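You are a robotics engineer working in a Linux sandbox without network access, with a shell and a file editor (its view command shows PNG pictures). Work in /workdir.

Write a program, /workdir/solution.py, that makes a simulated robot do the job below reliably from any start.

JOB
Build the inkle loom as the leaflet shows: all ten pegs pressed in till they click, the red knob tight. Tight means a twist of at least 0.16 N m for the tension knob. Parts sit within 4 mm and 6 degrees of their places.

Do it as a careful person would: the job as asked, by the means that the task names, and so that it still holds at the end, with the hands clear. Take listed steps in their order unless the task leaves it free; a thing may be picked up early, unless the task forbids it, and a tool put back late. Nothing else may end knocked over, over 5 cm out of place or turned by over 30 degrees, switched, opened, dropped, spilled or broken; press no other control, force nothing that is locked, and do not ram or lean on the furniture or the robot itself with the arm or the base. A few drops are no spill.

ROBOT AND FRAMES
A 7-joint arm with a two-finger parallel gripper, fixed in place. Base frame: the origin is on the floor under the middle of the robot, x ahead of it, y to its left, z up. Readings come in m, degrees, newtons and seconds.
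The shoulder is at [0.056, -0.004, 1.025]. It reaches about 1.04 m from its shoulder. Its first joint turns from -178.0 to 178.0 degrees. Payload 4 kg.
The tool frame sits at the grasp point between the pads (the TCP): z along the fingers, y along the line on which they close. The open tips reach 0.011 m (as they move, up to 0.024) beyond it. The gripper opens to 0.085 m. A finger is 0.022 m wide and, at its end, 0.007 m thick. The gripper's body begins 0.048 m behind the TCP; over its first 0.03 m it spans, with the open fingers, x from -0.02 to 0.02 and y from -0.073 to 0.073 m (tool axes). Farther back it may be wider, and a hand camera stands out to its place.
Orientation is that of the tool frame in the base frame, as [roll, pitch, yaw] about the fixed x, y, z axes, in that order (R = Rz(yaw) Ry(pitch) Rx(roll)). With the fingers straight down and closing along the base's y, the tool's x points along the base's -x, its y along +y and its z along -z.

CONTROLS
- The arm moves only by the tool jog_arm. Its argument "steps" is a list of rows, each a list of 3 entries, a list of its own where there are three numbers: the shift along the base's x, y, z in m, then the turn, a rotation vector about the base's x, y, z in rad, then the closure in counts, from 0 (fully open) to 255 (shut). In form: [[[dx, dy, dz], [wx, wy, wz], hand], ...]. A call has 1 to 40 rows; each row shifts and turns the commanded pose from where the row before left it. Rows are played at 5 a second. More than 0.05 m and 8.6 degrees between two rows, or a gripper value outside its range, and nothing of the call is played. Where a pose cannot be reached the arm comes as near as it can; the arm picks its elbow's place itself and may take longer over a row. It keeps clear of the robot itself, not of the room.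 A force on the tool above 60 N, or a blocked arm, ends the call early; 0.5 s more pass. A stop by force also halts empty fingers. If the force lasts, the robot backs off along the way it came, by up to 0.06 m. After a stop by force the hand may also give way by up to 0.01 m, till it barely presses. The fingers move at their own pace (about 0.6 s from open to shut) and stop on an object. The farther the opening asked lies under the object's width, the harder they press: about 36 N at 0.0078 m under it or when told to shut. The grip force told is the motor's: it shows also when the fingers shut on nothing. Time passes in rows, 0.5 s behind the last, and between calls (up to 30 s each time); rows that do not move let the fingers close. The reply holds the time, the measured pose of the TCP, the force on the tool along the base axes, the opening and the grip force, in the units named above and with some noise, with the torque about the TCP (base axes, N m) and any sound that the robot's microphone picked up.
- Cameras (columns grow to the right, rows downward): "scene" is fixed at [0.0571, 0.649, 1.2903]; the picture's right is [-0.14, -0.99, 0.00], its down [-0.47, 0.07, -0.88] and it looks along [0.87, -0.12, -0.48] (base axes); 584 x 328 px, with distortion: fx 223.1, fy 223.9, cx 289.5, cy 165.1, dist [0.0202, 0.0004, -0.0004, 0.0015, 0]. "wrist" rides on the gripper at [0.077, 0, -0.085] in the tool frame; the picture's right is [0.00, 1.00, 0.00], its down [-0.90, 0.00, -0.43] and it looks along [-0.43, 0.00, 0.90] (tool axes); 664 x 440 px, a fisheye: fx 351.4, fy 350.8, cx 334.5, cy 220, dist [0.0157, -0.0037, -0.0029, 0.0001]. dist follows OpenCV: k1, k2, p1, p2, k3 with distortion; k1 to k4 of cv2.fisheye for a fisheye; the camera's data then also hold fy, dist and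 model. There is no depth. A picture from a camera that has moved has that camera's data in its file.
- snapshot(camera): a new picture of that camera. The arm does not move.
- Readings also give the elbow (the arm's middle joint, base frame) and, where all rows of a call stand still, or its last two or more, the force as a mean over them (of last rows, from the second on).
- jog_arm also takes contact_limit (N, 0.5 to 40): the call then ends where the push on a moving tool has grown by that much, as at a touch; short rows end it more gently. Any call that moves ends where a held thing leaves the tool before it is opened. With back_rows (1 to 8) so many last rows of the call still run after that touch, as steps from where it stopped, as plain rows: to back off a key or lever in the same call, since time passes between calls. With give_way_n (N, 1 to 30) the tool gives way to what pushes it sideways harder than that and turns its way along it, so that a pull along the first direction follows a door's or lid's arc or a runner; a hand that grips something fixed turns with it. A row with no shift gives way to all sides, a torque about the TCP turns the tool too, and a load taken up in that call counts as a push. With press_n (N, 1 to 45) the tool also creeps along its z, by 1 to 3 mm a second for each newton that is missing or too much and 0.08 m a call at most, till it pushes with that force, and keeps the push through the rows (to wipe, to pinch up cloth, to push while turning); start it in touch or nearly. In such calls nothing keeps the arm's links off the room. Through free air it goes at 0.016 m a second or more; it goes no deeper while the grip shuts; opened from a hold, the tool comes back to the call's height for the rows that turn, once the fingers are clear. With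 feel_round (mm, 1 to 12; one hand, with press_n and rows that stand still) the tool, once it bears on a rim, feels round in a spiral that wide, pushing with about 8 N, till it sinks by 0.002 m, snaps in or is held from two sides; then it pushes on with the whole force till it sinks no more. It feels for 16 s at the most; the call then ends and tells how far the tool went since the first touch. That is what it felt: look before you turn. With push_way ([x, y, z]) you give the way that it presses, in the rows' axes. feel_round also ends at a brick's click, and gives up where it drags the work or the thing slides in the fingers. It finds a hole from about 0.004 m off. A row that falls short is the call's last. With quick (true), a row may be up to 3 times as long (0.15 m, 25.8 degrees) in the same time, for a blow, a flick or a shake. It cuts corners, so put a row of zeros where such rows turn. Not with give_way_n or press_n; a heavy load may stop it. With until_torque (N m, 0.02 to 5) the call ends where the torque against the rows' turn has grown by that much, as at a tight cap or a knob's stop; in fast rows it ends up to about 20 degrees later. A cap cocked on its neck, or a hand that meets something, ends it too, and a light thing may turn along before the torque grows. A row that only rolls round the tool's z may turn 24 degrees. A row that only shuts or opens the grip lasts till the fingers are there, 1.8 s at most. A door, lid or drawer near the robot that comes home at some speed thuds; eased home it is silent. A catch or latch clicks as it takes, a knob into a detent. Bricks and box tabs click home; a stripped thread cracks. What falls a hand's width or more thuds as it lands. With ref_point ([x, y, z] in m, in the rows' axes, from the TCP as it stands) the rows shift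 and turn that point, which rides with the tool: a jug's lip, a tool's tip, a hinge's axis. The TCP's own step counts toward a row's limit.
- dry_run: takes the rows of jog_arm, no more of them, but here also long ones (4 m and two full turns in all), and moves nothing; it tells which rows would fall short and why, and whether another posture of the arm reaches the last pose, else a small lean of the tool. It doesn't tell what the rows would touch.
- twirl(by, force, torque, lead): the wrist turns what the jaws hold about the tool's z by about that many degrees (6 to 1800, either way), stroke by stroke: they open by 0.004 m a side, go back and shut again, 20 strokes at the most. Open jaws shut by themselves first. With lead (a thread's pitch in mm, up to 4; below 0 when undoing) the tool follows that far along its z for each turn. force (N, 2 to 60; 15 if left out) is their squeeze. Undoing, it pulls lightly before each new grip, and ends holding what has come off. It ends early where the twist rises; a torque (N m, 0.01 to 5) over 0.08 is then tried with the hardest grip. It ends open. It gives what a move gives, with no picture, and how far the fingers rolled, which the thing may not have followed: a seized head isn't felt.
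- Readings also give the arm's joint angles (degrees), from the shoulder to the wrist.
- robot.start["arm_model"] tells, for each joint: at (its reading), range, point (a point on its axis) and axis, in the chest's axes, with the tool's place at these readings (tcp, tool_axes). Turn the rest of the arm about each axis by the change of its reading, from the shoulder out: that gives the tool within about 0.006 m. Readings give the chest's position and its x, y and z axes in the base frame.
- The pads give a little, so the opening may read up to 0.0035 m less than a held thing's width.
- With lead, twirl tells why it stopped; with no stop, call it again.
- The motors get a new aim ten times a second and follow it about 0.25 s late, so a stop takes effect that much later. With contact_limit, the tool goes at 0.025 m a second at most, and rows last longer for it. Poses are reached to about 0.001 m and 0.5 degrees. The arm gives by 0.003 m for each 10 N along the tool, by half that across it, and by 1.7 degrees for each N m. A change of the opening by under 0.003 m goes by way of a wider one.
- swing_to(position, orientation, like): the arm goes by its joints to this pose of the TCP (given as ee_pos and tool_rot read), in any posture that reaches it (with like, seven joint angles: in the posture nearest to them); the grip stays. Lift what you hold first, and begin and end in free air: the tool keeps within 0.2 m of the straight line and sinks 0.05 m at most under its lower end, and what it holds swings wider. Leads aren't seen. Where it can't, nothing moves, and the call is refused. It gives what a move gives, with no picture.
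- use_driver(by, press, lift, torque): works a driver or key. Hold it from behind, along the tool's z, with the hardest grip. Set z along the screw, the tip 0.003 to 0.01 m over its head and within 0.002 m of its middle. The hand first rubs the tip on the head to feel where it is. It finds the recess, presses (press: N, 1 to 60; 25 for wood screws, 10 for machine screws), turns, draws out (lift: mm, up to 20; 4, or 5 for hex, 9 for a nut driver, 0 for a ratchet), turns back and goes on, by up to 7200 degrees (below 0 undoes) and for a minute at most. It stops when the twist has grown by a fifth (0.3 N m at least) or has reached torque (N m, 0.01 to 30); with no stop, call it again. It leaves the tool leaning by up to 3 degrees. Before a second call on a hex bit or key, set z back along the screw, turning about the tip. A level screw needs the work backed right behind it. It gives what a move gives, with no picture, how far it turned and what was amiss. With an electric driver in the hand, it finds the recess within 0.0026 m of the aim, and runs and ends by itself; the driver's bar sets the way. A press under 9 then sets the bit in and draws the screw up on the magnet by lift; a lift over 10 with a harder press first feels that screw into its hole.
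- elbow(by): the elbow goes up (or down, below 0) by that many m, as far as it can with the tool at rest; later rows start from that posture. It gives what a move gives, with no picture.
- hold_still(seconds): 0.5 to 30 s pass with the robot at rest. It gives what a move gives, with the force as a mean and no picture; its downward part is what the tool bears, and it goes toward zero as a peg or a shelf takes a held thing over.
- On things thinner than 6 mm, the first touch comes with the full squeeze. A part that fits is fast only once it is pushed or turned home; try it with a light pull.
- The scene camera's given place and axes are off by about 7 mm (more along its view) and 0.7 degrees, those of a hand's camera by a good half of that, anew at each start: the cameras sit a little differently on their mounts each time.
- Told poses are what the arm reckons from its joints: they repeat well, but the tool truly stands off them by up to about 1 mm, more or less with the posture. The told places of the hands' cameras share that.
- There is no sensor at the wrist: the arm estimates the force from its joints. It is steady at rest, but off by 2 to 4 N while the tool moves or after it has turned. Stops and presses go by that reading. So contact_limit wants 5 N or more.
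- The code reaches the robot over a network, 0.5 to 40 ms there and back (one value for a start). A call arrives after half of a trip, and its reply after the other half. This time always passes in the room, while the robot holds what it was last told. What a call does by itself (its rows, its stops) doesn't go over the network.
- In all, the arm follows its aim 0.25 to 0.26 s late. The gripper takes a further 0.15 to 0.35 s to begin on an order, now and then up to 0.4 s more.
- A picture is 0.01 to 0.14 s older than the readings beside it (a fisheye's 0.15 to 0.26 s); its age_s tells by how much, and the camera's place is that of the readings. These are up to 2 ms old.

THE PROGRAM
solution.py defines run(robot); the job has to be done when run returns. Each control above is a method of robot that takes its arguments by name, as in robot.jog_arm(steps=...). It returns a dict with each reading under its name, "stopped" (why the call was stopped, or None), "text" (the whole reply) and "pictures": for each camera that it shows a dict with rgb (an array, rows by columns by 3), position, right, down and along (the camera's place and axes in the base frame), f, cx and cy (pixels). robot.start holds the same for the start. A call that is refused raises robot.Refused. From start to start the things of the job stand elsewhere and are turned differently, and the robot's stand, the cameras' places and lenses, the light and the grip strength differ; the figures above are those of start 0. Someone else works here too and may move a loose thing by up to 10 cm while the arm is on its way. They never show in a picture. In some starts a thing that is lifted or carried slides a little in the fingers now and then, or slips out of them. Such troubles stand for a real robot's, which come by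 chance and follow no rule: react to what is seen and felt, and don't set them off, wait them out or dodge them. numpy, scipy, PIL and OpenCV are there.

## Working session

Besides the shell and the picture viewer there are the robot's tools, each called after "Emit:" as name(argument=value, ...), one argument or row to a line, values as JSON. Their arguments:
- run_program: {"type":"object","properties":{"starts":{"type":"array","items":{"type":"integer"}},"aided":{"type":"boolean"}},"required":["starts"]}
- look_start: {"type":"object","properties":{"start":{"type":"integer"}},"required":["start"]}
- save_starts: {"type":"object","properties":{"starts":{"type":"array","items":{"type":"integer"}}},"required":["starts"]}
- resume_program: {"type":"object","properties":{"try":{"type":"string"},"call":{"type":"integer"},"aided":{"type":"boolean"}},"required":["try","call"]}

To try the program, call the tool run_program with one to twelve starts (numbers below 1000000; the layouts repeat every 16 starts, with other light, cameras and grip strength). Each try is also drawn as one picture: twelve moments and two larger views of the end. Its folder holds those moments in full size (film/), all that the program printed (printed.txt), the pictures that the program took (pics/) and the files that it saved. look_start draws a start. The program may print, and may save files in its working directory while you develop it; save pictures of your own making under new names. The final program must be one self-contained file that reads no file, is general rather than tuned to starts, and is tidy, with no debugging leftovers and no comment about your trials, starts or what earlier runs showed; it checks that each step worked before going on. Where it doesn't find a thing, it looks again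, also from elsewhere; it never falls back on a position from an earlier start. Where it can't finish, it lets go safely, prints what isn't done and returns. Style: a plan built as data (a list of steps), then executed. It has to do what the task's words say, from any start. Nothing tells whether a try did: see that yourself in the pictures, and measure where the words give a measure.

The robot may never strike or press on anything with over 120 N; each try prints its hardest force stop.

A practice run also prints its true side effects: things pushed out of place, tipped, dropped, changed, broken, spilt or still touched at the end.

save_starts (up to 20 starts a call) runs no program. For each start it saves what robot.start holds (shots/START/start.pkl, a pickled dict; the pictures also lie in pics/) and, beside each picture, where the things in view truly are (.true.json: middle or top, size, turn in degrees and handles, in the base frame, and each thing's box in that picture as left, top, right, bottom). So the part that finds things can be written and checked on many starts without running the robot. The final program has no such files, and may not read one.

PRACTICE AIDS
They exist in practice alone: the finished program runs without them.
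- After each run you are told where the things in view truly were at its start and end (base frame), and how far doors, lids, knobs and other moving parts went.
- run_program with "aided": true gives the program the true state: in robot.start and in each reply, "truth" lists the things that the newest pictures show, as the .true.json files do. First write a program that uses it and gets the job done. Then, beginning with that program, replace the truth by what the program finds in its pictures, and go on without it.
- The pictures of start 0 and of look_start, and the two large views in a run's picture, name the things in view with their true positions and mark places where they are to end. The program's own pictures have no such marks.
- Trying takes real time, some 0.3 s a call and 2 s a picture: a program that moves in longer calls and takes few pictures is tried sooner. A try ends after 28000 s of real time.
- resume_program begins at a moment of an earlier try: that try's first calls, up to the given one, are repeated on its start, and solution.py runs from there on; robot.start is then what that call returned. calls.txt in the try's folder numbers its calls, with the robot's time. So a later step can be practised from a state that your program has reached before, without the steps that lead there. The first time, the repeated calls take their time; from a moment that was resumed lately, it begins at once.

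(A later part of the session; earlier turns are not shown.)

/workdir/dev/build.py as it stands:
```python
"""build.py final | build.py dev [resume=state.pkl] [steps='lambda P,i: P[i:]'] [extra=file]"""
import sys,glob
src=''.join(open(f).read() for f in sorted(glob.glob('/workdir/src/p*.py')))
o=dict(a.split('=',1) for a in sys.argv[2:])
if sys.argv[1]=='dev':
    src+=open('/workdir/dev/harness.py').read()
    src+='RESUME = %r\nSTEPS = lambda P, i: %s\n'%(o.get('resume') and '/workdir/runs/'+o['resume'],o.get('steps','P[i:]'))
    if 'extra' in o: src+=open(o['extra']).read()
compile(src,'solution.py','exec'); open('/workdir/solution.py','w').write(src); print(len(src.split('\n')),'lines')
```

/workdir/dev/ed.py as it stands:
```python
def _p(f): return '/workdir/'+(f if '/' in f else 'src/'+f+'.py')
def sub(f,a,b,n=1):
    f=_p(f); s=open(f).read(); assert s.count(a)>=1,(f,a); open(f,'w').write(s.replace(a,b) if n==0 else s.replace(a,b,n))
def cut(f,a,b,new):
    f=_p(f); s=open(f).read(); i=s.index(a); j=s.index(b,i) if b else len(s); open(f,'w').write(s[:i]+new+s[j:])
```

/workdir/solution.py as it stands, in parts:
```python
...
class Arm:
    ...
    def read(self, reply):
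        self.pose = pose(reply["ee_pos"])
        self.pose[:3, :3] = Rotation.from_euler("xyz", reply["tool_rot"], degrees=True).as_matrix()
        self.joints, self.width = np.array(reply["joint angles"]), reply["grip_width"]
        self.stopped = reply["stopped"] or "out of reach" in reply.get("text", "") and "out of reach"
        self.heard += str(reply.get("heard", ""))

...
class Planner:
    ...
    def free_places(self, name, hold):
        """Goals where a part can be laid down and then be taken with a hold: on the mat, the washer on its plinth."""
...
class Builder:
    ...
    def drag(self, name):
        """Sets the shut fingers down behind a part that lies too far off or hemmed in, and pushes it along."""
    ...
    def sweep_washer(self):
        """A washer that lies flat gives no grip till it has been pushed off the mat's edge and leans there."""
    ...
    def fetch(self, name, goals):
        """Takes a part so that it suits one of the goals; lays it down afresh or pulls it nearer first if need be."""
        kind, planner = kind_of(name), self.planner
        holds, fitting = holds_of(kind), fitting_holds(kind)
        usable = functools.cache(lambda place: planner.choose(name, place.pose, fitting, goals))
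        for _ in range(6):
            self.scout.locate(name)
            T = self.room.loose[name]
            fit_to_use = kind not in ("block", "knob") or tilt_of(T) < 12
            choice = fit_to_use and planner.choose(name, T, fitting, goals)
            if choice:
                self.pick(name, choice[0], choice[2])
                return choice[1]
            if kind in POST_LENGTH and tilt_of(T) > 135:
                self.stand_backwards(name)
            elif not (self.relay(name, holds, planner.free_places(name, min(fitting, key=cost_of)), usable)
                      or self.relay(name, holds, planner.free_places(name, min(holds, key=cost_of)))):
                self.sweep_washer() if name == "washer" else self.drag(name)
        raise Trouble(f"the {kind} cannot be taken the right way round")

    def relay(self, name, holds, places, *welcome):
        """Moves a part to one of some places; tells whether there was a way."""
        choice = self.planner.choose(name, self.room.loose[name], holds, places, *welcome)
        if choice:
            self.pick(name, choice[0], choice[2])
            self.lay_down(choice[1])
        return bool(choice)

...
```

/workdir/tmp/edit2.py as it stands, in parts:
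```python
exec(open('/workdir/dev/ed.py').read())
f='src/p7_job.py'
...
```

```bash
cd /workdir && cat src/p5_scout.py src/p4_arm.py
```

```text
# ---------------------------------------------------------------- finding things

BENCH_HEIGHTS = np.arange(0.64, 0.90, 0.03)
REST_HEIGHT = {"tall post": POST_FACE, "medium post": POST_FACE, "short post": POST_FACE,
               "block": 0.011, "washer": 0.001, "knob": 0.008, "peg": 0.007}
# How much higher a part may lie: on its rack, on its plinth or beside the mat.
OTHER_HEIGHT = {"peg": 0.005, "washer": 0.008, "knob": -0.008}
# Where along the base the camera looks, from how far, leaning aside and ahead by how much, and how it is rolled.
CALIBRATION_VIEWS = [(0.2, 0.34, 0, 0, 0), (0, 0.22, -20, 0, 90), (0, 0.22, 0, 25, 0),
                     (0, 0.22, 20, 0, -90), (0, 0.22, 0, -8, 0), (-0.2, 0.34, 0, 0, 0)]
PEG_COUNT = sum(len(peg_holes(name)) for name in POST_LENGTH)


def middle_of(name):
    corners = np.concatenate(shape_of(name).boxes)
    return (corners.min(0) + corners.max(0)) / 2


def guesses(kind, T, anyhow):
    """The poses that a part may have when it looks like T from above."""
    turns = [0 * Z] + [Z * 180] * (kind == "peg")
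    if kind == "knob":
        turns += [np.array([cos(way), sin(way), 0]) * tilt for way in range(0, 360, 45) for tilt in (45, 90)]
    elif kind == "washer":
        turns += [np.array([cos(way), sin(way), 0]) * 32 for way in range(0, 360, 45)]
    elif anyhow:
        turns += [X * 22, X * -22] + [Y * 20, Y * -20] * (kind != "peg")
    return [shifted(T, Z * rise) @ turned(np.eye(4), middle_of(kind), turn)
            for turn in turns for rise in {0, OTHER_HEIGHT.get(kind, 0)}]


def look_alikes(name, T):
    """The parts that may show much the same edges as the named one at T, each with the poses in which it does."""
    turns = [0 * Z] + {"peg": [Z], "washer": [], "knob": []}.get(kind_of(name), [X, Y, Z])
    ends = {name: [T]}
    if name in POST_LENGTH:
        ends = {other: [T @ pose(Y * slide) for slide in {0, POST_LENGTH[name] - length}]
                for other, length in POST_LENGTH.items()}
    return {other: [P @ turned(np.eye(4), middle_of(other) * (other != "block"), axis * 180)
                    for P in poses for axis in turns] for other, poses in ends.items()}


def levelled(name, T):
    """The pose laid flat, if it is as flat as the camera can tell."""
    if tilt_of(T) > (2 if name in POST_LENGTH else 5):
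        return T
    return frame(carry(T, middle_of(name)), Z, T[:3, 0]) @ pose(-middle_of(name))


class Scout:
    """Keeps the room up to date with the wrist camera."""

    def __init__(self, pilot):
        self.pilot, self.arm, self.room = pilot, pilot.arm, pilot.room
        self.views, self.surveys = [], 0

    def green_middle(self, picture):
        """The middle of the green that a picture shows on the bench, or None."""
        xs = np.arange(-1.1, 1.1, 0.01)
        ground = np.stack(np.broadcast_arrays(xs[None], xs[:, None], BENCH_HEIGHTS.mean()), -1)
        pixels = picture.project(ground)
        green = greenish(resample(picture.rgb, pixels)) & (resample(picture.free, pixels) > 0.9)
        count, labels, sizes, _ = cv2.connectedComponentsWithStats(green.astype(np.uint8))
        if count < 2 or sizes[1:, 4].max() < 150:
            return None
        return ground[labels == 1 + sizes[1:, 4].argmax()].mean(0)

    def glimpse_base(self):
        """Looks down from high up, wherever green shows and then round the robot, till the base is in view."""
        ahead = self.arm.outward(self.arm.pose[:3, 3]) * 0.65 + Z * BENCH_HEIGHTS.mean()
        picture = self.arm.first_picture
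        for turn in (0, 0, 40, -40, 80, -80, 130, -130):
            at = self.green_middle(picture)
            if at is None or turn:
                at = carry(pose(turn=Z * turn), ahead)
            with suppress(Trouble):
                picture = self.pilot.look(at, 0.47, ahead=15)
            spots = [spot("base", [picture], np.r_[at[:2], z], 0.45, count=1)[0] for z in BENCH_HEIGHTS]
            score, T = max(spots, key=lambda s: s[0])
            found = fit(SHAPES["base"], T, [picture], (0.02, 0.02, 0.03, 0.01, 0.01, 4), (14, 8, 4, 2, 1))
            if score > 0.6 and found.support > 0.5:
                return found.pose
        raise Trouble("the base is nowhere to be seen")

    def find_base(self):
        """Finds the base and, from pictures all round it, how the camera sits."""
        self.room.base = self.glimpse_base()
        self.room.lay_out(self.room.base @ pose((0, -0.05, -BASE_HEIGHT)))
        pictures = [self.pilot.look(carry(self.room.base, (x, 0, 0)), *view) for x, *view in CALIBRATION_VIEWS]
        found = fit(SHAPES["base"], self.room.base, pictures, (0.02, 0.02, 0.02, 0.01, 0.01, 3),
                    (20, 14, 8, 4, 2, 1, 1), calibrate=True)
        if found.support < 0.6:
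            self.arm.camera.correction = np.eye(4)
            raise Trouble("the base does not show clearly")
        self.room.base = found.pose
        self.room.lay_out(fit(SHAPES["mat"], found.pose @ pose((0, -0.05, -BASE_HEIGHT)), pictures,
                              (0.02, 0.02, 1e-5, 0.01, 0.01, 2), (14, 8, 4, 2)).pose)

    def check_base(self, picture, *others):
        """Follows the base if it has slid, or has been moved within the picture."""
        room, level = self.room, self.room.mat[2, 3] + BASE_HEIGHT

        def refit(start):
            start = frame(np.r_[start[:2, 3], level], Z, start[:3, 0] * np.sign(start[:3, 0] @ room.base[:3, 0]))
            hiding = replace(room, base=start).things("base") + list(others)
            return fit(SHAPES["base"], start, [picture], (0.004, 0.004, 0.0007, 0.15, 0.15, 2), (10, 4, 2, 1), hiding)

        found = refit(room.base)
        if found.support < 0.75:
            starts = [room.base @ pose((x, y, 0), Z * turn)
                      for x in (-0.005, 0.005) for y in (0, 0.007, 0.014) for turn in (-6, -2, 2, 6)]
            starts += [T for _, T in spot("base", [picture], np.r_[room.base[:2, 3], level], 0.35, count=1)]
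            found = max([found, *map(refit, starts)], key=lambda f: f.support * np.sqrt(f.count))
        if found.support < 0.55:
            raise Trouble("the base is not where it was")
        room.base = found.pose

    def best_fit(self, name, starts, pictures):
        """Fits a part from several starts, in the two nearest pictures; it must rest on something and in nothing."""
        shape, middle, others = shape_of(name), middle_of(name), self.room.things(name)
        at = carry(starts[0], middle)
        near = sorted(pictures, key=lambda picture: norm(picture.pose[:3, 3] - at) + (not picture.shows(at)))[:2]
        fits = [fit(shape, T, near, (0.01, 0.01, 0.01, 8, 8, 6), reaches, others, pose(middle))
                for T in starts for reaches in ((12, 6, 3, 1), (4, 3, 2, 1))]
        for found in sorted(fits, key=Fit.merit, reverse=True):
            if found.count > 20 and -0.012 < self.room.gap([found.pose], shape.points(), name, "leaflet") < 0.02:
                return found
        return Fit(starts[0], 0, 1000)

    def recognise(self, name, pictures, around, span, count=1, anyhow=False):
        """The poses of up to count parts like the named one round about a point: flat on the mat, or lying anyhow.

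        Where a post turns out to be another than the one looked for, that is noted.
        """
        room, kind, middle, found = self.room, kind_of(name), middle_of(name), []
        level = room.mat[2, 3] + REST_HEIGHT[kind]
        levels = [(level, room.things(name))] + anyhow * [(level + BASE_HEIGHT, room.things(name, "base"))]
        spots = [(score / 2, self.best_fit(name, guesses(kind, T, anyhow), pictures)) for z, hiding in levels
                 for score, T in spot(kind, pictures, np.r_[around[:2], z], span, hiding, count + 2 + 2 * anyhow)
                 if score > 0.3]
        for likeness, rough in sorted(spots, key=lambda s: s[0] + s[1].support, reverse=True)[:count + 2]:
            if len(found) < count and all(norm(carry(T, middle) - carry(rough.pose, middle)) > 0.014 for T in found):
                fits = {other: self.best_fit(other, starts, pictures)
                        for other, starts in look_alikes(name, rough.pose).items() if other not in room.fitted}
                other = max(fits, key=lambda other: fits[other].merit())
                if likeness + fits[other].support > (0.85 if anyhow else 1.1):
                    if other == name:
                        found.append(levelled(name, fits[name].pose))
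                    else:
                        room.loose.setdefault(other, levelled(other, fits[other].pose))
        return found

    def survey(self):
        """Looks over the whole mat, each time from somewhere else, and notes the loose parts, the plainest first."""
        room, sway = self.room, (0, 1, -1, 2, -2)[self.surveys % 5]
        pictures = [self.pilot.look(carry(room.mat, (x + 0.03 * sway, -0.05, 0)), 0.34, 8 * sway)
                    for x in (-0.36, -0.18, 0, 0.17, 0.34)]
        self.take_stock(pictures)
        if not self.surveys:
            room.note_cradles()
        self.surveys += 1

    def take_stock(self, pictures):
        room = self.room
        room.loose, self.views = {}, []
        for anyhow, kind in itertools.product((False, True), REST_HEIGHT):
            names = [f"peg {i}" for i in range(PEG_COUNT)] if kind == "peg" else [kind]
            missing = [name for name in names if name not in room.loose]
            count = len(missing) - sum(kind_of(name) == kind for name in room.fitted)
            if count > 0:
                room.loose.update(zip(missing, self.recognise(kind, pictures, room.mat[:3, 3], 0.58, count, anyhow)))

    def locate(self, name):
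        """Finds just where a loose part lies, from two sides; looks over the whole mat if it has gone."""
        room = self.room
        for again in range(4):
            if again:
                self.survey()
            if name in room.loose:
                at = carry(room.loose[name], middle_of(name))
                distance, stance = 0.25 if name in POST_LENGTH else 0.21, (25, 180) if kind_of(name) == "peg" else ()
                self.views = [self.pilot.look(at, distance, aside, *stance) for aside in (-17, 17)]
                places = [room.loose[name], *(self.recognise(name, self.views, at, 0.2)
                                              or self.recognise(name, self.views, at, 0.2, anyhow=True))]
                best = max((fit(shape_of(name), T, self.views, (0.005, 0.005, 0.005, 5, 5, 5), (8, 4, 2, 1),
                                room.things(name), pose(middle_of(name))) for T in places), key=Fit.merit)
                if best.support > 0.55:
                    room.loose[name] = levelled(name, best.pose)
                    return
        raise Trouble(f"the {kind_of(name)} is nowhere to be seen")

    def confirm(self, name):
        """Checks from above that a located part is still there, and refines its pose."""
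        shape, T, others, picture = shape_of(name), self.room.loose[name], self.room.things(name), self.arm.picture()
        slack, about = (0.002, 0.002, 0.002, 2, 2, 2), pose(middle_of(name))
        T = levelled(name, fit(shape, T, self.views + [picture], slack, (4, 2, 1), others, about).pose)
        now = fit(shape, T, [picture], (0.001, 0.001, 0.0002, 0.1, 0.1, 1), (4, 2, 1), others, about)
        if now.support < 0.5:
            self.views = []
            raise Trouble(f"the {kind_of(name)} has moved")
        self.room.loose[name] = now.pose

    def check_hold(self, name, hold, picture):
        """Measures how the held part sits between the fingers, where it may have slid, and notes that in the hold."""
        pads = hold.tool @ pose(Z * 0.016)

        def refit(x=0, z=0, turn=0):
            start = picture.tool @ pose((x, 0, z + 0.016), Y * turn) @ inv(pads)
            return fit(shape_of(name), start, [picture], (0.003, 0.001, 0.002, 0.5, 3, 0.5), (10, 4, 2, 1), about=pads)

        found = refit()
        if found.support < 0.65:
            slides = itertools.product((0, 0.005, -0.005), (0, 0.004, 0.008), (0, 9, -9, 18, -18))
            slid = max(itertools.starmap(refit, slides), key=Fit.merit)
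            found = slid if slid.support > found.support + 0.15 else found
        if found.support < 0.5 or abs(picture.width - hold.width) > 0.004:
            raise Trouble(f"the {kind_of(name)} has shifted in the fingers")
        hold.tool = inv(found.pose) @ picture.tool

    def find_hole(self, hole, held):
        """Looks along the held peg at a hole; tells how far along the base it is from its place."""
        start = self.room.base @ hole @ pose(turn=X * 90)
        slack = (0.003, 0.0001, 0.003, 0.1, 0.1, 0.1)
        found = fit(SHAPES["hole"], start, [self.arm.picture()], slack, (12, 6, 3, 1), [held])
        if found.support < 0.45 or found.count < 12:
            raise Trouble("the hole is not where it should be")
        return carry(inv(start), found.pose[:3, 3])[0]

    def check_seat(self, name, seat, play=0.003):
        """Checks that a part that has been let go sits where it belongs on the base; in doubt, from elsewhere too."""
        room, shape = self.room, shape_of(name)
        for aside in (0, 20, -20):
            at = carry(room.base @ seat, middle_of(name))
            picture = self.pilot.look(at, 0.28, aside, 25) if aside else self.arm.picture()
            self.check_base(picture, (shape, room.base @ seat))
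            found = fit(shape, room.base @ seat, [picture], (0.002,) * 3 + (2,) * 3, (6, 3, 1), room.things(name))
            T = inv(room.base) @ found.pose
            off = max(norm((T - seat)[:3, 3] / (play, play, 0.003)), norm(turn_between(seat, T)) / (1600 * play))
            if found.support > 0.68 and off < 1:
                room.loose.pop(name, None)
                room.fitted[name] = seat
                return
            if found.support > 0.68 and name not in room.fitted:
                room.loose[name] = found.pose
        raise Trouble(f"the {kind_of(name)} does not sit in its place")


# ---------------------------------------------------------------- the arm and the room it moves in

class Trouble(Exception):
    """Something went otherwise than planned; the step may be tried again."""


class Arm:
    """The robot's controls, in terms of poses: aim is the one commanded and pose the one measured.

    The fingers go to self.opening during every move.
    """

    def __init__(self, robot):
        self.robot, self.kinematics, self.camera = robot, Kinematics(robot.start), Camera()
        self.opening, self.heard = FULLY_OPEN, ""
        self.read(robot.start)
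        self.aim = self.pose
        self.first_picture = Picture(robot.start["pictures"]["wrist"], self.pose, self.width, self.camera)
        self.mount = inv(self.pose) @ self.first_picture.told

    def read(self, reply):
        self.pose = pose(reply["ee_pos"])
        self.pose[:3, :3] = Rotation.from_euler("xyz", reply["tool_rot"], degrees=True).as_matrix()
        self.joints, self.width = np.array(reply["joint angles"]), reply["grip_width"]
        self.stopped = reply["stopped"] or "out of reach" in reply.get("text", "") and "out of reach"
        self.heard += str(reply.get("heard", ""))

    def play(self, path=(), still=0, **options):
        """Takes the tool through poses, a row for each, and rests for still rows; tells whether nothing stopped it."""
        closure, path = int(255 * (1 - self.opening / FULLY_OPEN)), [self.aim, *path]
        path += path[-1:] * still
        shifts = np.diff(np.round([T[:3, 3] for T in path], 4), axis=0).round(4).tolist()
        rows = [[shift, np.radians(turn_between(A, B)).round(7).tolist(), closure]
                for shift, A, B in zip(shifts, path, path[1:])]
        for first in range(0, len(rows), 40):
            self.read(self.robot.jog_arm(steps=rows[first:first + 40], **options))
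            self.aim = self.pose if self.stopped or "press_n" in options else path[min(first + 40, len(rows))]
            if self.stopped:
                return False
        return True

    def run(self, path):
        if not self.play(between(self.aim, path[0]) + path[1:]):
            raise Trouble(f"a move was cut short ({self.stopped})")
        if norm(self.pose[:3, 3] - path[-1][:3, 3]) > 0.025 or norm(turn_between(self.pose, path[-1])) > 6:
            self.aim = self.pose
            raise Trouble("the arm did not get where it was sent")

    def go(self, *poses):
        self.run(through(self.aim, *poses))

    def feel(self, T, limit=9):
        """Moves slowly to a pose; tells whether it got there without touching anything."""
        return self.play(between(self.aim, T, 0.004), contact_limit=limit)

    def grip(self, opening):
        self.opening = opening
        self.play(still=1)

    def swing(self, T, joints):
        """Goes to a pose by the joints; tells whether the robot found a way."""
        angles = Rotation.from_matrix(T[:3, :3]).as_euler("xyz", degrees=True).tolist()
        try:
            self.read(self.robot.swing_to(position=T[:3, 3].tolist(), orientation=angles, like=joints.tolist()))
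        except self.robot.Refused:
            return False
        self.aim = self.pose if self.stopped else T
        return True

    def trim(self, most=np.inf):
        """Takes out a third of the drift between the aim and the pose at rest, or more, to leave so much at most."""
        place, off = self.aim[:3, 3], self.pose[:3, 3] - self.aim[:3, 3]
        share = max(1 / 3, 1 - most / (norm(off) + 1e-9))
        self.aim = shifted(turned(self.aim, place, turn_between(self.aim, self.pose) * share), off * share)

    def picture(self):
        self.play(still=1)
        self.trim(0.001)
        return Picture(self.robot.snapshot(camera="wrist")["pictures"]["wrist"], self.pose, self.width, self.camera)

    def outward(self, place):
        """The level direction from the shoulder to a place."""
        return unit((place - self.kinematics.shoulder) * (1, 1, 0))


def kind_of(name):
    return "peg" if name.startswith("peg") else name


def shape_of(name):
    return SHAPES[kind_of(name)]


@dataclass
class Room:
    """Where things are: loose parts in the robot's frame, fitted parts in the base's, and what stands round them."""
    base: np.ndarray = None
    mat: np.ndarray = None
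    loose: dict = field(default_factory=dict)
    fitted: dict = field(default_factory=dict)
    fixtures: dict = field(default_factory=dict)

    def lay_out(self, mat):
        """Notes the mat, the table under it and the space behind it, where the leaflet stands."""
        half = np.array(MAT_SIZE) / 2
        self.mat = mat
        self.fixtures = {
            "mat": (Shape(1).box((*-half[:2], -1), (*half[:2], 0)), mat),
            "table": (Shape(1).box((-2, -0.4, -1), (2, 1, -MAT_SIZE[2])), mat),
            "leaflet": (Shape(1).box((-0.45, 0, 0), (0.45, 1, 0.27)), mat @ pose(Y * (half[1] + 0.02), X * -12))}

    def note_cradles(self):
        """A peg or washer that lies raised above the mat has its rack or plinth under it."""
        for name, T in self.loose.items():
            place = carry(inv(self.mat), T[:3, 3])
            if kind_of(name) == "peg" and place[2] > 0.0095:
                self.fixtures[f"rack of {name}"] = RACK, frame(T[:3, 3], Z, np.cross(T[:3, 1], Z))
            if name == "washer" and place[2] > 0.005:
                self.fixtures["plinth"] = PLINTH, self.mat @ pose(place)

    def on_mat(self, points, inset=0):
        return (np.abs(carry(inv(self.mat), points)[..., :2]) < np.array(MAT_SIZE[:2]) / 2 - inset).all()

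    def things(self, *but):
        places = {**self.loose, **{name: self.base @ T for name, T in self.fitted.items()}, "base": self.base}
        return [(shape_of(name), T) for name, T in places.items() if name not in but and T is not None]

    def gaps(self, path, points, *but):
        """How far points that ride along a path keep from each box in the room, up to 0.03."""
        cloud, gaps = np.concatenate([carry(T, points) for T in path]), []
        for shape, T in self.things(*but) + [thing for name, thing in self.fixtures.items() if name not in but]:
            for low, high in shape.boxes:
                top = T[2, 3] + np.maximum(T[2, :3] * low, T[2, :3] * high).sum()
                near = carry(inv(T), cloud[cloud[:, 2] < top + 0.03])
                gaps.append(np.maximum(low - near, near - high).max(-1).min(initial=0.03))
        return np.array(gaps)

    def gap(self, path, points, *but):
        return self.gaps(path, points, *but).min(initial=0.03)


NO_LOAD = np.zeros((0, 3))


class Pilot:
    """Takes the hand from place to place without touching anything; load is what it holds, as points of the tool."""

    def __init__(self, arm, room):
        self.arm, self.room, self.kinematics = arm, room, arm.kinematics
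        self.load = NO_LOAD

    def toll(self, path):
        """The length of a path, with extra for where a part that slipped would not land well inside the mat."""
        if self.room.mat is None:
            return len(path)
        return len(path) + 2 * sum(not self.room.on_mat(T[:3, 3], 0.05) for T in path)

    def routes(self, A, B, points, laps, *but):
        """Up to five clear paths from A to B for points that ride with the tool, the best first."""
        needed = np.minimum(0.02, self.room.gaps([A, B], points, *but) - 0.001)
        paths = [between(A, B, laps=laps)]
        for rise, pull in itertools.product((0.01, 0.06, 0.12, 0.2), (0, 0.05, 0.1)):
            height = max(A[2, 3], B[2, 3]) + rise
            first, last = (shifted(T, Z * (height - T[2, 3]) - pull * self.arm.outward(T[:3, 3])) for T in (A, B))
            paths.append(between(A, first) + between(first, last, laps=laps) + between(last, B))
        paths = (path for path in sorted(paths, key=self.toll) if self.kinematics.ease(path[len(path) // 2]) > -20)
        return itertools.islice((path for path in paths if all(self.room.gaps(path, points, *but) > needed)), 5)

    def try_route(self, goal, ahead, points, wanted):
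        """Follows the first route that leaves the joints the wanted margin, if there is one."""
        now = self.kinematics.margin(self.arm.joints)
        routes = [self.routes(self.arm.aim, goal, points, laps) for laps in (0, 1, -1)]
        for path in heapq.merge(*routes, key=self.toll):
            margins = self.kinematics.follow(self.arm.joints, path + ahead)[:, 0]
            if margins.min() > min(4, wanted, now - 1) and margins[len(path) - 1:].min() > wanted:
                self.arm.run(path)
                return True
        return False

    def travel(self, goal, ahead=()):
        """Goes to a pose, in a posture from which the poses ahead can be reached."""
        points, ahead = np.vstack([hand_points(max(self.arm.width, self.arm.opening)), self.load]), list(ahead)
        best = self.kinematics.follow(self.kinematics.postures(goal), [goal] + ahead).min(0).max()
        if self.try_route(goal, ahead, points, 0 if len(self.load) else np.clip(best - 3, 0, 10)):
            return
        self.change_posture(goal, ahead, points)
        if not any(self.try_route(goal, ahead, points, wanted) for wanted in (np.clip(best - 5, 0, 8), -2)):
            raise Trouble("there is no way to go on from here")

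    def parked(self, T):
        """The pose moved to above everything, at an easy distance from the shoulder."""
        place = self.kinematics.shoulder + self.arm.outward(T[:3, 3]) * (0.42 + 0.15 * sin(tilt_of(T)))
        place[2] = T[2, 3] if self.room.mat is None else self.room.mat[2, 3] + 0.33
        return shifted(T, place - T[:3, 3])

    def change_posture(self, goal, ahead, points):
        """Parks the hand and swings into the posture that best suits what is to come."""
        if not self.try_route(self.parked(self.arm.pose), [], points, -2):
            self.arm.go(shifted(self.arm.pose, Z * 0.08))
        there = self.parked(goal)
        postures = self.kinematics.postures(there)
        margins = self.kinematics.follow(postures, [there] + between(there, goal) + ahead).min(0)
        merits = (np.minimum(margins, 20) - np.abs(postures - self.arm.joints).max(-1) / 30
                  - np.abs(self.kinematics.SWIVELS) / 15)
        for joints in postures[np.argsort(-merits)]:
            if self.arm.swing(there, joints) or self.swing_in_stages(joints, points):
                return

    def swing_in_stages(self, joints, points):
        """For a swing too wide to be made at once; tells whether the way was clear and the arm got there."""
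        way = np.linspace(self.arm.joints, joints, 13)
        poses = self.kinematics.forward(way)[0]
        clear = self.room.mat is not None and self.room.gap(poses, points) > 0.025
        return clear and all(map(self.arm.swing, poses[3::3], way[3::3]))

    def viewpoints(self, at, distance, aside, ahead, roll):
        """Poses of the tool from which the camera sees a point much as asked, the closest to that first."""
        out = self.arm.outward(at)
        left, points = np.cross(Z, out), np.vstack([hand_points(FULLY_OPEN), self.load])
        choices = itertools.product((1, 1.3, 1.7), (0, 10, -10, 20, -20, 30, 40, 50, 60), (0, 30, -30, 60, -60))
        for farther, lean, twist in sorted(choices, key=lambda c: 80 * c[0] + abs(c[1]) + abs(c[2]) / 4):
            sight = unit(out * np.tan(np.radians(min(ahead + lean, 65))) + left * np.tan(np.radians(aside)) - Z)
            right = out * sin(roll + twist) - left * cos(roll + twist)
            T = frame(at - sight * distance * farther, sight, right) @ inv(self.arm.mount)
            if self.kinematics.ease(T) > 14 and self.room.gap([T], points) > 0.02:
                yield T

    def look(self, at, distance=0.22, aside=0, ahead=0, roll=0):
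        """A picture of a point from above, the line of sight leaning aside and ahead by about so much."""
        arm = self.arm
        choices = list(itertools.islice(self.viewpoints(at, distance, aside, ahead, roll), 8))
        if not choices:
            raise Trouble("the camera cannot be brought to look there")
        direct = (T for T in choices if self.kinematics.follow(arm.joints, between(arm.aim, T)).min() > 10)
        if not len(self.load):
            arm.opening = FULLY_OPEN
        self.travel(next(direct, choices[0]))
        return arm.picture()
```

```bash
cd /workdir && cp -r src tmp/src_bak_050 && cat > tmp/e.py <<'EOF'
exec(open('dev/ed.py').read())
sub('p7_job', '''            elif not (self.relay(name, holds, planner.free_places(name, min(fitting, key=cost_of)), usable)
                      or self.relay(name, holds, planner.free_places(name, min(holds, key=cost_of)))):
                self.sweep_washer() if name == "washer" else self.drag(name)
''', '''            elif (self.relay(name, holds, planner.free_places(name, min(fitting, key=cost_of)), usable)
                  or self.relay(name, holds, planner.free_places(name, min(holds, key=cost_of)))):
                continue
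            elif name == "washer":
                self.sweep_washer()
            else:
                self.drag(name)
''')
EOF
python3 tmp/e.py && python3 dev/build.py final && wc -l solution.py && python3 -m pyflakes solution.py 2>&1 | head; python3 -c "import ast;ast.parse(open('solution.py').read())"; tail -30 solution.py; cp solution.py tmp/final_051.py
```

```text
1777 lines
1776 solution.py
python3.13: No module named pyflakes
    *(Step(f"stand the {post} in its mortise", Builder.set_post, (post,), post)
      for post in ("short post", "medium post", "tall post")),
    *(Step(f"press peg {number} into the {post}", Builder.press_peg, (post, number))
      for post in ("short post", "tall post", "medium post") for number in range(1, len(peg_holes(post)) + 1)),
    Step("take the hand clear", Builder.stand_clear),
]
TRIES = 5


def attempt(builder, step, refusal):
    """Does a step, trying again after trouble; tells whether it is done."""
    builder.setbacks = 0
    for again in range(TRIES):
        try:
            if again:
                builder.recover()
            if step.part not in builder.room.fitted:
                step.action(builder, *step.arguments)
            return True
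        except (Trouble, refusal) as trouble:
            print(f"{step.words}: {trouble}")
    with suppress(Trouble, refusal):
        builder.recover()
    return False


def run(robot):
    builder = Builder(robot)
    left = list(itertools.dropwhile(lambda step: attempt(builder, step, robot.Refused), PLAN))
    print("Not done: " + "; ".join(step.words for step in left) if left else "The loom is built.")
```

Emit:
run_program(
  starts=[304,305,306,307,308,309],
)

```text
start 304: the program ran to its end; ended at 1274 s after 905 calls; force stops 0; side effects: none; picture: runs/051_start304/film.png
truly, at the start (base frame, m): short post middle [0.765, -0.069, 0.758], turned -32.0 degrees; tall post middle [0.964, -0.174, 0.756], turned -98.0 degrees; medium post middle [0.855, -0.081, 0.758], turned -45.0 degrees; tension block middle [0.47, 0.158, 0.762], turned 76.0 degrees; brass washer middle [0.605, 0.096, 0.76], turned -45.0 degrees; warp peg middle [0.329, 0.386, 0.763], turned -45.0 degrees; warp peg middle [0.359, 0.356, 0.763], turned -45.0 degrees; warp peg middle [0.388, 0.326, 0.763], turned -45.0 degrees; warp peg middle [0.418, 0.297, 0.763], turned -45.0 degrees; warp peg middle [0.448, 0.267, 0.763], turned -45.0 degrees; warp peg middle [0.421, 0.478, 0.763], turned -45.0 degrees; warp peg middle [0.451, 0.448, 0.763], turned -45.0 degrees; warp peg middle [0.48, 0.418, 0.763], turned -45.0 degrees; warp peg middle [0.51, 0.389, 0.763], turned -45.0 degrees; warp peg middle [0.54, 0.359, 0.763], turned -45.0 degrees; tension knob middle [0.657, -0.062, 0.753], turned -57.0 degrees
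truly, at the end (base frame, m): short post middle [0.623, 0.322, 0.816], turned -46.0 degrees; tall post middle [0.682, 0.26, 0.876], turned -46.0 degrees; medium post middle [0.811, 0.128, 0.836], turned -46.0 degrees; tension block middle [0.73, 0.172, 0.796], turned -46.0 degrees; warp peg middle [0.783, 0.101, 0.894], turned -46.0 degrees; warp peg middle [0.785, 0.103, 0.814], turned -46.0 degrees; warp peg middle [0.654, 0.232, 0.933], turned -46.0 degrees; warp peg middle [0.655, 0.233, 0.853], turned -46.0 degrees; warp peg middle [0.655, 0.234, 0.813], turned -46.0 degrees; warp peg middle [0.784, 0.102, 0.853], turned -46.0 degrees; warp peg middle [0.653, 0.231, 0.974], turned -117.0 degrees; warp peg middle [0.654, 0.233, 0.893], turned -46.0 degrees; warp peg middle [0.595, 0.294, 0.854], turned -46.0 degrees; warp peg middle [0.596, 0.295, 0.814], turned -46.0 degrees; tension knob middle [0.75, 0.194, 0.817], turned 176.0 degrees; loom base middle [0.704, 0.212, 0.784], turned -46.0 degrees
stand the short post in its mortise: the fingers did not get round the short post
press peg 5 into the tall post: a move was cut short (stopped in row 9: the held thing left the tool; the commanded pose is now the measured one)
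The loom is built.

start 305: the program ran to its end; ended at 1133 s after 766 calls; force stops 0; side effects: none; picture: runs/051_start305/film.png
truly, at the start (base frame, m): short post middle [0.684, -0.009, 0.758], turned -45.0 degrees; tall post middle [0.801, -0.137, 0.758], turned -23.0 degrees; medium post middle [0.749, -0.046, 0.758], turned -45.0 degrees; tension block middle [0.417, 0.104, 0.762], turned 20.0 degrees; brass washer middle [0.499, 0.131, 0.76], turned -45.0 degrees; warp peg middle [0.223, 0.421, 0.763], turned -45.0 degrees; warp peg middle [0.253, 0.391, 0.763], turned -45.0 degrees; warp peg middle [0.282, 0.362, 0.763], turned -45.0 degrees; warp peg middle [0.312, 0.332, 0.763], turned -45.0 degrees; warp peg middle [0.342, 0.302, 0.763], turned -45.0 degrees; warp peg middle [0.315, 0.513, 0.763], turned -45.0 degrees; warp peg middle [0.345, 0.483, 0.763], turned -45.0 degrees; warp peg middle [0.374, 0.454, 0.763], turned -45.0 degrees; warp peg middle [0.404, 0.424, 0.763], turned -45.0 degrees; warp peg middle [0.434, 0.394, 0.763], turned -45.0 degrees; tension knob middle [0.525, 0.034, 0.759], turned 26.0 degrees
truly, at the end (base frame, m): short post middle [0.518, 0.355, 0.816], turned -45.0 degrees; tall post middle [0.578, 0.294, 0.876], turned -45.0 degrees; medium post middle [0.71, 0.165, 0.836], turned -45.0 degrees; tension block middle [0.628, 0.207, 0.796], turned -45.0 degrees; warp peg middle [0.682, 0.137, 0.894], turned -45.0 degrees; warp peg middle [0.684, 0.138, 0.814], turned -45.0 degrees; warp peg middle [0.55, 0.266, 0.934], turned -45.0 degrees; warp peg middle [0.551, 0.267, 0.854], turned -45.0 degrees; warp peg middle [0.552, 0.269, 0.814], turned -45.0 degrees; warp peg middle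 [0.683, 0.137, 0.854], turned -44.0 degrees; warp peg middle [0.549, 0.266, 0.974], turned -45.0 degrees; warp peg middle [0.551, 0.267, 0.894], turned -45.0 degrees; warp peg middle [0.491, 0.327, 0.854], turned -45.0 degrees; warp peg middle [0.491, 0.328, 0.813], turned -43.0 degrees; tension knob middle [0.647, 0.229, 0.817], turned -93.0 degrees; loom base middle [0.601, 0.246, 0.784], turned -45.0 degrees
stand the short post in its mortise: a move was cut short (stopped in row 10: the held thing left the tool; the commanded pose is now the measured one)
press peg 1 into the short post: the peg has shifted in the fingers
The loom is built.

start 306: the program ran to its end; ended at 1089 s after 707 calls; force stops 0; side effects: none; picture: runs/051_start306/film.png
truly, at the start (base frame, m): short post middle [0.633, -0.09, 0.758], turned -140.0 degrees; tall post middle [0.939, -0.14, 0.758], turned -56.0 degrees; medium post middle [0.747, -0.101, 0.758], turned -139.0 degrees; tension block middle [0.498, 0.122, 0.762], turned 45.0 degrees; brass washer middle [0.569, 0.06, 0.76], turned -45.0 degrees; warp peg middle [0.294, 0.35, 0.763], turned -45.0 degrees; warp peg middle [0.324, 0.321, 0.763], turned -45.0 degrees; warp peg middle [0.353, 0.291, 0.763], turned -45.0 degrees; warp peg middle [0.383, 0.261, 0.763], turned -45.0 degrees; warp peg middle [0.413, 0.232, 0.763], turned -45.0 degrees; warp peg middle [0.386, 0.442, 0.763], turned -45.0 degrees; warp peg middle [0.415, 0.413, 0.763], turned -45.0 degrees; warp peg middle [0.445, 0.383, 0.763], turned -45.0 degrees; warp peg middle [0.475, 0.353, 0.763], turned -45.0 degrees; warp peg middle [0.505, 0.323, 0.763], turned -45.0 degrees; tension knob middle [0.525, 0.018, 0.759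], turned -154.0 degrees
truly, at the end (base frame, m): short post middle [0.589, 0.283, 0.816], turned -45.0 degrees; tall post middle [0.649, 0.223, 0.876], turned -45.0 degrees; medium post middle [0.781, 0.093, 0.836], turned -45.0 degrees; tension block middle [0.699, 0.135, 0.796], turned -45.0 degrees; warp peg middle [0.753, 0.065, 0.894], turned -45.0 degrees; warp peg middle [0.755, 0.067, 0.813], turned -44.0 degrees; warp peg middle [0.621, 0.194, 0.934], turned -45.0 degrees; warp peg middle [0.622, 0.196, 0.853], turned -44.0 degrees; warp peg middle [0.623, 0.196, 0.813], turned -45.0 degrees; warp peg middle [0.754, 0.065, 0.853], turned -44.0 degrees; warp peg middle [0.621, 0.194, 0.974], turned -45.0 degrees; warp peg middle [0.622, 0.195, 0.893], turned -44.0 degrees; warp peg middle [0.562, 0.256, 0.854], turned -45.0 degrees; warp peg middle [0.562, 0.256, 0.814], turned -45.0 degrees; tension knob middle [0.718, 0.157, 0.817], turned 111.0 degrees; loom base middle [0.672, 0.175, 0.784], turned -45.0 degrees
The loom is built.

start 307: the program ran to its end; ended at 496 s after 315 calls; force stops 0; side effects: none; picture: runs/051_start307/film.png
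truly, at the start (base frame, m): short post middle [0.6, -0.149, 0.756], turned -124.0 degrees; tall post middle [0.893, -0.153, 0.758], turned -54.0 degrees; medium post middle [0.784, -0.152, 0.758], turned -45.0 degrees; tension block middle [0.416, 0.117, 0.762], turned -31.0 degrees; brass washer middle [0.534, 0.025, 0.76], turned -45.0 degrees; warp peg middle [0.258, 0.315, 0.763], turned -45.0 degrees; warp peg middle [0.288, 0.285, 0.763], turned -45.0 degrees; warp peg middle [0.318, 0.256, 0.763], turned -45.0 degrees; warp peg middle [0.348, 0.226, 0.763], turned -45.0 degrees; warp peg middle [0.377, 0.196, 0.763], turned -45.0 degrees; warp peg middle [0.35, 0.407, 0.763], turned -45.0 degrees; warp peg middle [0.38, 0.377, 0.763], turned -45.0 degrees; warp peg middle [0.41, 0.348, 0.763], turned -45.0 degrees; warp peg middle [0.439, 0.318, 0.763], turned -45.0 degrees; warp peg middle [0.469, 0.288, 0.763], turned -45.0 degrees; tension knob middle [0.624, -0.058, 0.759], turned -125.0 degrees
truly, at the end (base frame, m): short post middle [0.6, -0.149, 0.756], turned -125.0 degrees; tall post middle [0.893, -0.153, 0.758], turned -54.0 degrees; medium post middle [0.784, -0.152, 0.758], turned -45.0 degrees; tension block middle [0.66, 0.098, 0.796], turned -45.0 degrees; brass washer middle [0.679, 0.12, 0.808], turned -32.0 degrees; warp peg middle [0.258, 0.315, 0.763], turned -45.0 degrees; warp peg middle [0.288, 0.285, 0.763], turned -45.0 degrees; warp peg middle [0.318, 0.256, 0.763], turned -45.0 degrees; warp peg middle [0.348, 0.226, 0.763], turned -45.0 degrees; warp peg middle [0.377, 0.196, 0.763], turned -45.0 degrees; warp peg middle [0.35, 0.407, 0.763], turned -45.0 degrees; warp peg middle [0.38, 0.377, 0.763], turned -45.0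 degrees; warp peg middle [0.41, 0.348, 0.763], turned -45.0 degrees; warp peg middle [0.439, 0.318, 0.763], turned -45.0 degrees; warp peg middle [0.469, 0.288, 0.763], turned -45.0 degrees; tension knob middle [0.689, 0.102, 0.822], turned -154.0 degrees
start the knob on the stud: the knob does not sit in its place
start the knob on the stud: the knob is nowhere to be seen
start the knob on the stud: the knob is nowhere to be seen
start the knob on the stud: the knob is nowhere to be seen
start the knob on the stud: the knob is nowhere to be seen
Not done: start the knob on the stud; wind the knob down; line the block up; turn the knob tight; stand the short post in its mortise; stand the medium post in its mortise; stand the tall post in its mortise; press peg 1 into the short post; press peg 2 into the short post; press peg 1 into the tall post; press peg 2 into the tall post; press peg 3 into the tall post; press peg 4 into the tall post; press peg 5 into the tall post; press peg 1 into the medium post; press peg 2 into the medium post; press peg 3 into the medium post; take the hand clear

start 308: the program ran to its end; ended at 974 s after 662 calls; force stops 0; side effects: none; picture: runs/051_start308/film.png
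truly, at the start (base frame, m): short post middle [0.781, 0.03, 0.758], turned 120.0 degrees; tall post middle [0.899, -0.069, 0.758], turned -45.0 degrees; medium post middle [0.82, -0.046, 0.758], turned -45.0 degrees; tension block middle [0.461, 0.174, 0.762], turned -60.0 degrees; brass washer middle [0.569, 0.131, 0.76], turned -45.0 degrees; warp peg middle [0.294, 0.421, 0.763], turned -45.0 degrees; warp peg middle [0.323, 0.392, 0.763], turned -45.0 degrees; warp peg middle [0.353, 0.362, 0.763], turned -45.0 degrees; warp peg middle [0.383, 0.332, 0.763], turned -45.0 degrees; warp peg middle [0.412, 0.302, 0.763], turned -45.0 degrees; warp peg middle [0.386, 0.513, 0.763], turned -45.0 degrees; warp peg middle [0.415, 0.483, 0.763], turned -45.0 degrees; warp peg middle [0.445, 0.454, 0.763], turned -45.0 degrees; warp peg middle [0.475, 0.424, 0.763], turned -45.0 degrees; warp peg middle [0.504, 0.394, 0.763], turned -45.0 degrees; tension knob middle [0.365, 0.214, 0.748], turned 90.0 degrees
truly, at the end (base frame, m): short post middle [0.59, 0.354, 0.816], turned -45.0 degrees; tall post middle [0.649, 0.293, 0.876], turned -45.0 degrees; medium post middle [0.782, 0.164, 0.836], turned -45.0 degrees; tension block middle [0.699, 0.206, 0.796], turned -45.0 degrees; warp peg middle [0.754, 0.136, 0.894], turned -45.0 degrees; warp peg middle [0.755, 0.137, 0.813], turned -45.0 degrees; warp peg middle [0.622, 0.265, 0.933], turned -45.0 degrees; warp peg middle [0.623, 0.266, 0.854], turned -45.0 degrees; warp peg middle [0.624, 0.267, 0.814], turned -45.0 degrees; warp peg middle [0.755, 0.137, 0.854], turned -45.0 degrees; warp peg middle [0.621, 0.264, 0.974], turned -45.0 degrees; warp peg middle [0.622, 0.266, 0.894], turned -45.0 degrees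; warp peg middle [0.563, 0.326, 0.854], turned -45.0 degrees; warp peg middle [0.563, 0.327, 0.814], turned -45.0 degrees; tension knob middle [0.719, 0.228, 0.817], turned -33.0 degrees; loom base middle [0.673, 0.245, 0.784], turned -45.0 degrees
stand the short post in its mortise: the short post has moved
The loom is built.

start 309: the program ran to its end; ended at 1021 s after 666 calls; force stops 0; side effects: none; picture: runs/051_start309/film.png
truly, at the start (base frame, m): short post middle [0.637, 0.025, 0.758], turned 114.0 degrees; tall post middle [0.862, -0.104, 0.758], turned 99.0 degrees; medium post middle [0.784, -0.01, 0.758], turned -45.0 degrees; tension block middle [0.458, 0.227, 0.762], turned 33.0 degrees; brass washer middle [0.534, 0.166, 0.76], turned -45.0 degrees; warp peg middle [0.258, 0.457, 0.763], turned -45.0 degrees; warp peg middle [0.288, 0.427, 0.763], turned -45.0 degrees; warp peg middle [0.318, 0.397, 0.763], turned -45.0 degrees; warp peg middle [0.347, 0.367, 0.763], turned -45.0 degrees; warp peg middle [0.377, 0.338, 0.763], turned -45.0 degrees; warp peg middle [0.35, 0.548, 0.763], turned -45.0 degrees; warp peg middle [0.38, 0.519, 0.763], turned -45.0 degrees; warp peg middle [0.41, 0.489, 0.763], turned -45.0 degrees; warp peg middle [0.439, 0.459, 0.763], turned -45.0 degrees; warp peg middle [0.469, 0.43, 0.763], turned -45.0 degrees; tension knob middle [0.535, 0.044, 0.748], turned -8.0 degrees
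truly, at the end (base frame, m): short post middle [0.557, 0.389, 0.816], turned -45.0 degrees; tall post middle [0.615, 0.328, 0.876], turned -45.0 degrees; medium post middle [0.746, 0.197, 0.836], turned -45.0 degrees; tension block middle [0.665, 0.24, 0.796], turned -45.0 degrees; warp peg middle [0.718, 0.17, 0.894], turned -45.0 degrees; warp peg middle [0.719, 0.171, 0.813], turned -45.0 degrees; warp peg middle [0.587, 0.3, 0.933], turned -45.0 degrees; warp peg middle [0.588, 0.301, 0.853], turned -45.0 degrees; warp peg middle [0.589, 0.302, 0.813], turned -45.0 degrees; warp peg middle [0.719, 0.17, 0.853], turned -45.0 degrees; warp peg middle [0.586, 0.299, 0.973], turned -45.0 degrees; warp peg middle [0.588, 0.301, 0.893], turned -45.0 degrees; warp peg middle [0.529, 0.361, 0.854], turned -45.0 degrees; warp peg middle [0.529, 0.361, 0.814], turned -45.0 degrees; tension knob middle [0.684, 0.262, 0.817], turned -117.0 degrees; loom base middle [0.638, 0.28, 0.784], turned -45.0 degrees
The loom is built.
```

View /workdir/runs/051_start307/film.png

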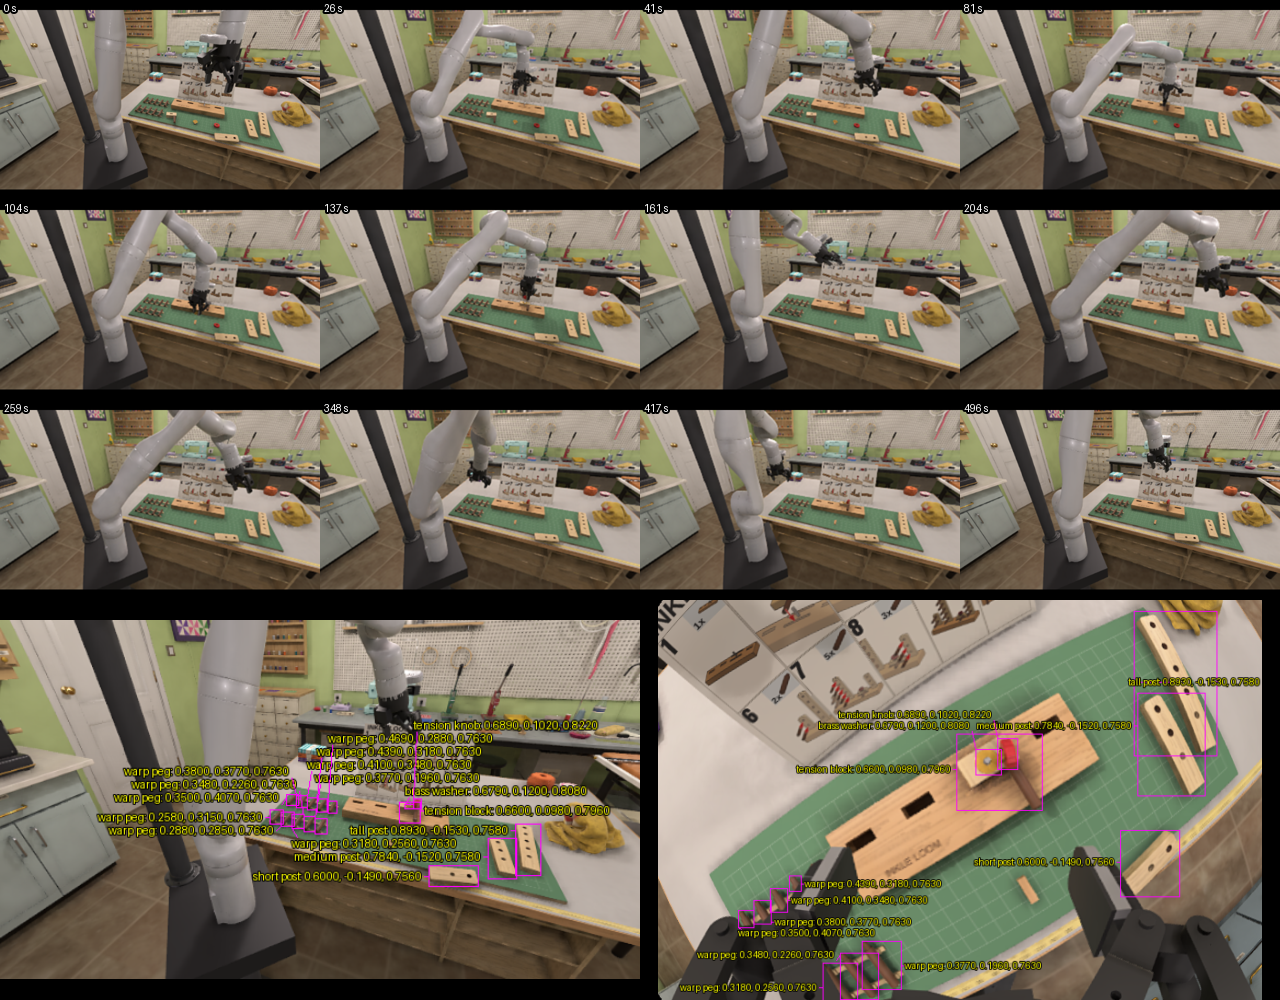

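```bash
cd /workdir/runs/051_start307 && ls; ls -v pics | grep png | tr '\n' ' '; sed -n 60,125p calls.txt | cut -c1-200
```

```text
calls.txt
film
film.png
pics
printed.txt
solution.py
000_scene.png 000_wrist.png 004_wrist.png 008_wrist.png 011_wrist.png 015_wrist.png 019_wrist.png 022_wrist.png 026_wrist.png 029_wrist.png 033_wrist.png 036_wrist.png 040_wrist.png 043_wrist.png 047_wrist.png 050_wrist.png 054_wrist.png 062_wrist.png 069_wrist.png 073_wrist.png 076_wrist.png 080_wrist.png 088_wrist.png 096_wrist.png 099_wrist.png 103_wrist.png 106_wrist.png 115_wrist.png 125_wrist.png 128_wrist.png 135_wrist.png 138_wrist.png 142_wrist.png 145_wrist.png 148_wrist.png 151_wrist.png 155_wrist.png 159_wrist.png 162_wrist.png 165_wrist.png 168_wrist.png 172_wrist.png 176_wrist.png 179_wrist.png 182_wrist.png 185_wrist.png 188_wrist.png 192_wrist.png 195_wrist.png 198_wrist.png 201_wrist.png 204_wrist.png 208_wrist.png 212_wrist.png 215_wrist.png 218_wrist.png 221_wrist.png 224_wrist.png 228_wrist.png 231_wrist.png 234_wrist.png 237_wrist.png 240_wrist.png 244_wrist.png 247_wrist.png 250_wrist.png 253_wrist.png 256_wrist.png 259_wrist.png 263_wrist.png 266_wrist.png 269_wrist.png 272_wrist.png 275_wrist.png 279_wrist.png 282_wrist.png 285_wrist.png 288_wrist.png 291_wrist.png 295_wrist.png 298_wrist.png 301_wrist.png 305_wrist.png 308_wrist.png 311_wrist.png 314_wrist.png 317_wrist.png 321_wrist.png 324_wrist.png 327_wrist.png 330_wrist.png 333_wrist.png 337_wrist.png 340_wrist.png 343_wrist.png 346_wrist.png 349_wrist.png 353_wrist.png 60 87.5 s jog_arm
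61 87.5 s snapshot
62 89.3 s jog_arm
63 90.2 s jog_arm
64 90.2 s snapshot
65 97.8 s jog_arm
66 98.5 s jog_arm
67 98.5 s snapshot
68 99.5 s jog_arm
69 101.2 s jog_arm
70 102.8 s jog_arm
71 103.7 s jog_arm
72 105.7 s jog_arm
73 106.4 s jog_arm
74 106.4 s snapshot
75 107.2 s jog_arm
76 108.6 s jog_arm
77 115.5 s jog_arm
78 116.7 s jog_arm
79 117.6 s jog_arm
80 118.3 s jog_arm
81 118.3 s snapshot
82 120.3 s jog_arm
83 121.0 s jog_arm
84 121.0 s snapshot
85 122.9 s jog_arm
86 123.6 s jog_arm
87 123.6 s snapshot
88 128.1 s jog_arm
89 128.8 s jog_arm
90 128.8 s snapshot
91 129.8 s jog_arm
92 131.5 s jog_arm
93 133.1 s jog_arm
94 134.0 s jog_arm
95 136.2 s jog_arm
96 136.9 s jog_arm
97 136.9 s snapshot
98 137.6 s jog_arm
99 138.9 s jog_arm
100 140.7 s jog_arm
101 142.0 s jog_arm
102 143.7 s jog_arm
103 144.4 s jog_arm
104 145.5 s jog_arm
105 146.2 s jog_arm
106 146.2 s snapshot
107 149.9 s jog_arm
108 150.6 s jog_arm
109 150.6 s snapshot
110 152.4 s jog_arm
111 161.3 s swing_to
112 162.8 s jog_arm
113 163.5 s jog_arm
114 163.5 s snapshot
115 165.8 s jog_arm
116 166.5 s jog_arm
117 166.5 s snapshot
118 169.1 s jog_arm
119 169.8 s jog_arm
120 169.8 s snapshot
121 171.4 s jog_arm
122 172.1 s jog_arm
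123 172.1 s snapshot
124 173.8 s jog_arm
125 174.5 s jog_arm
```

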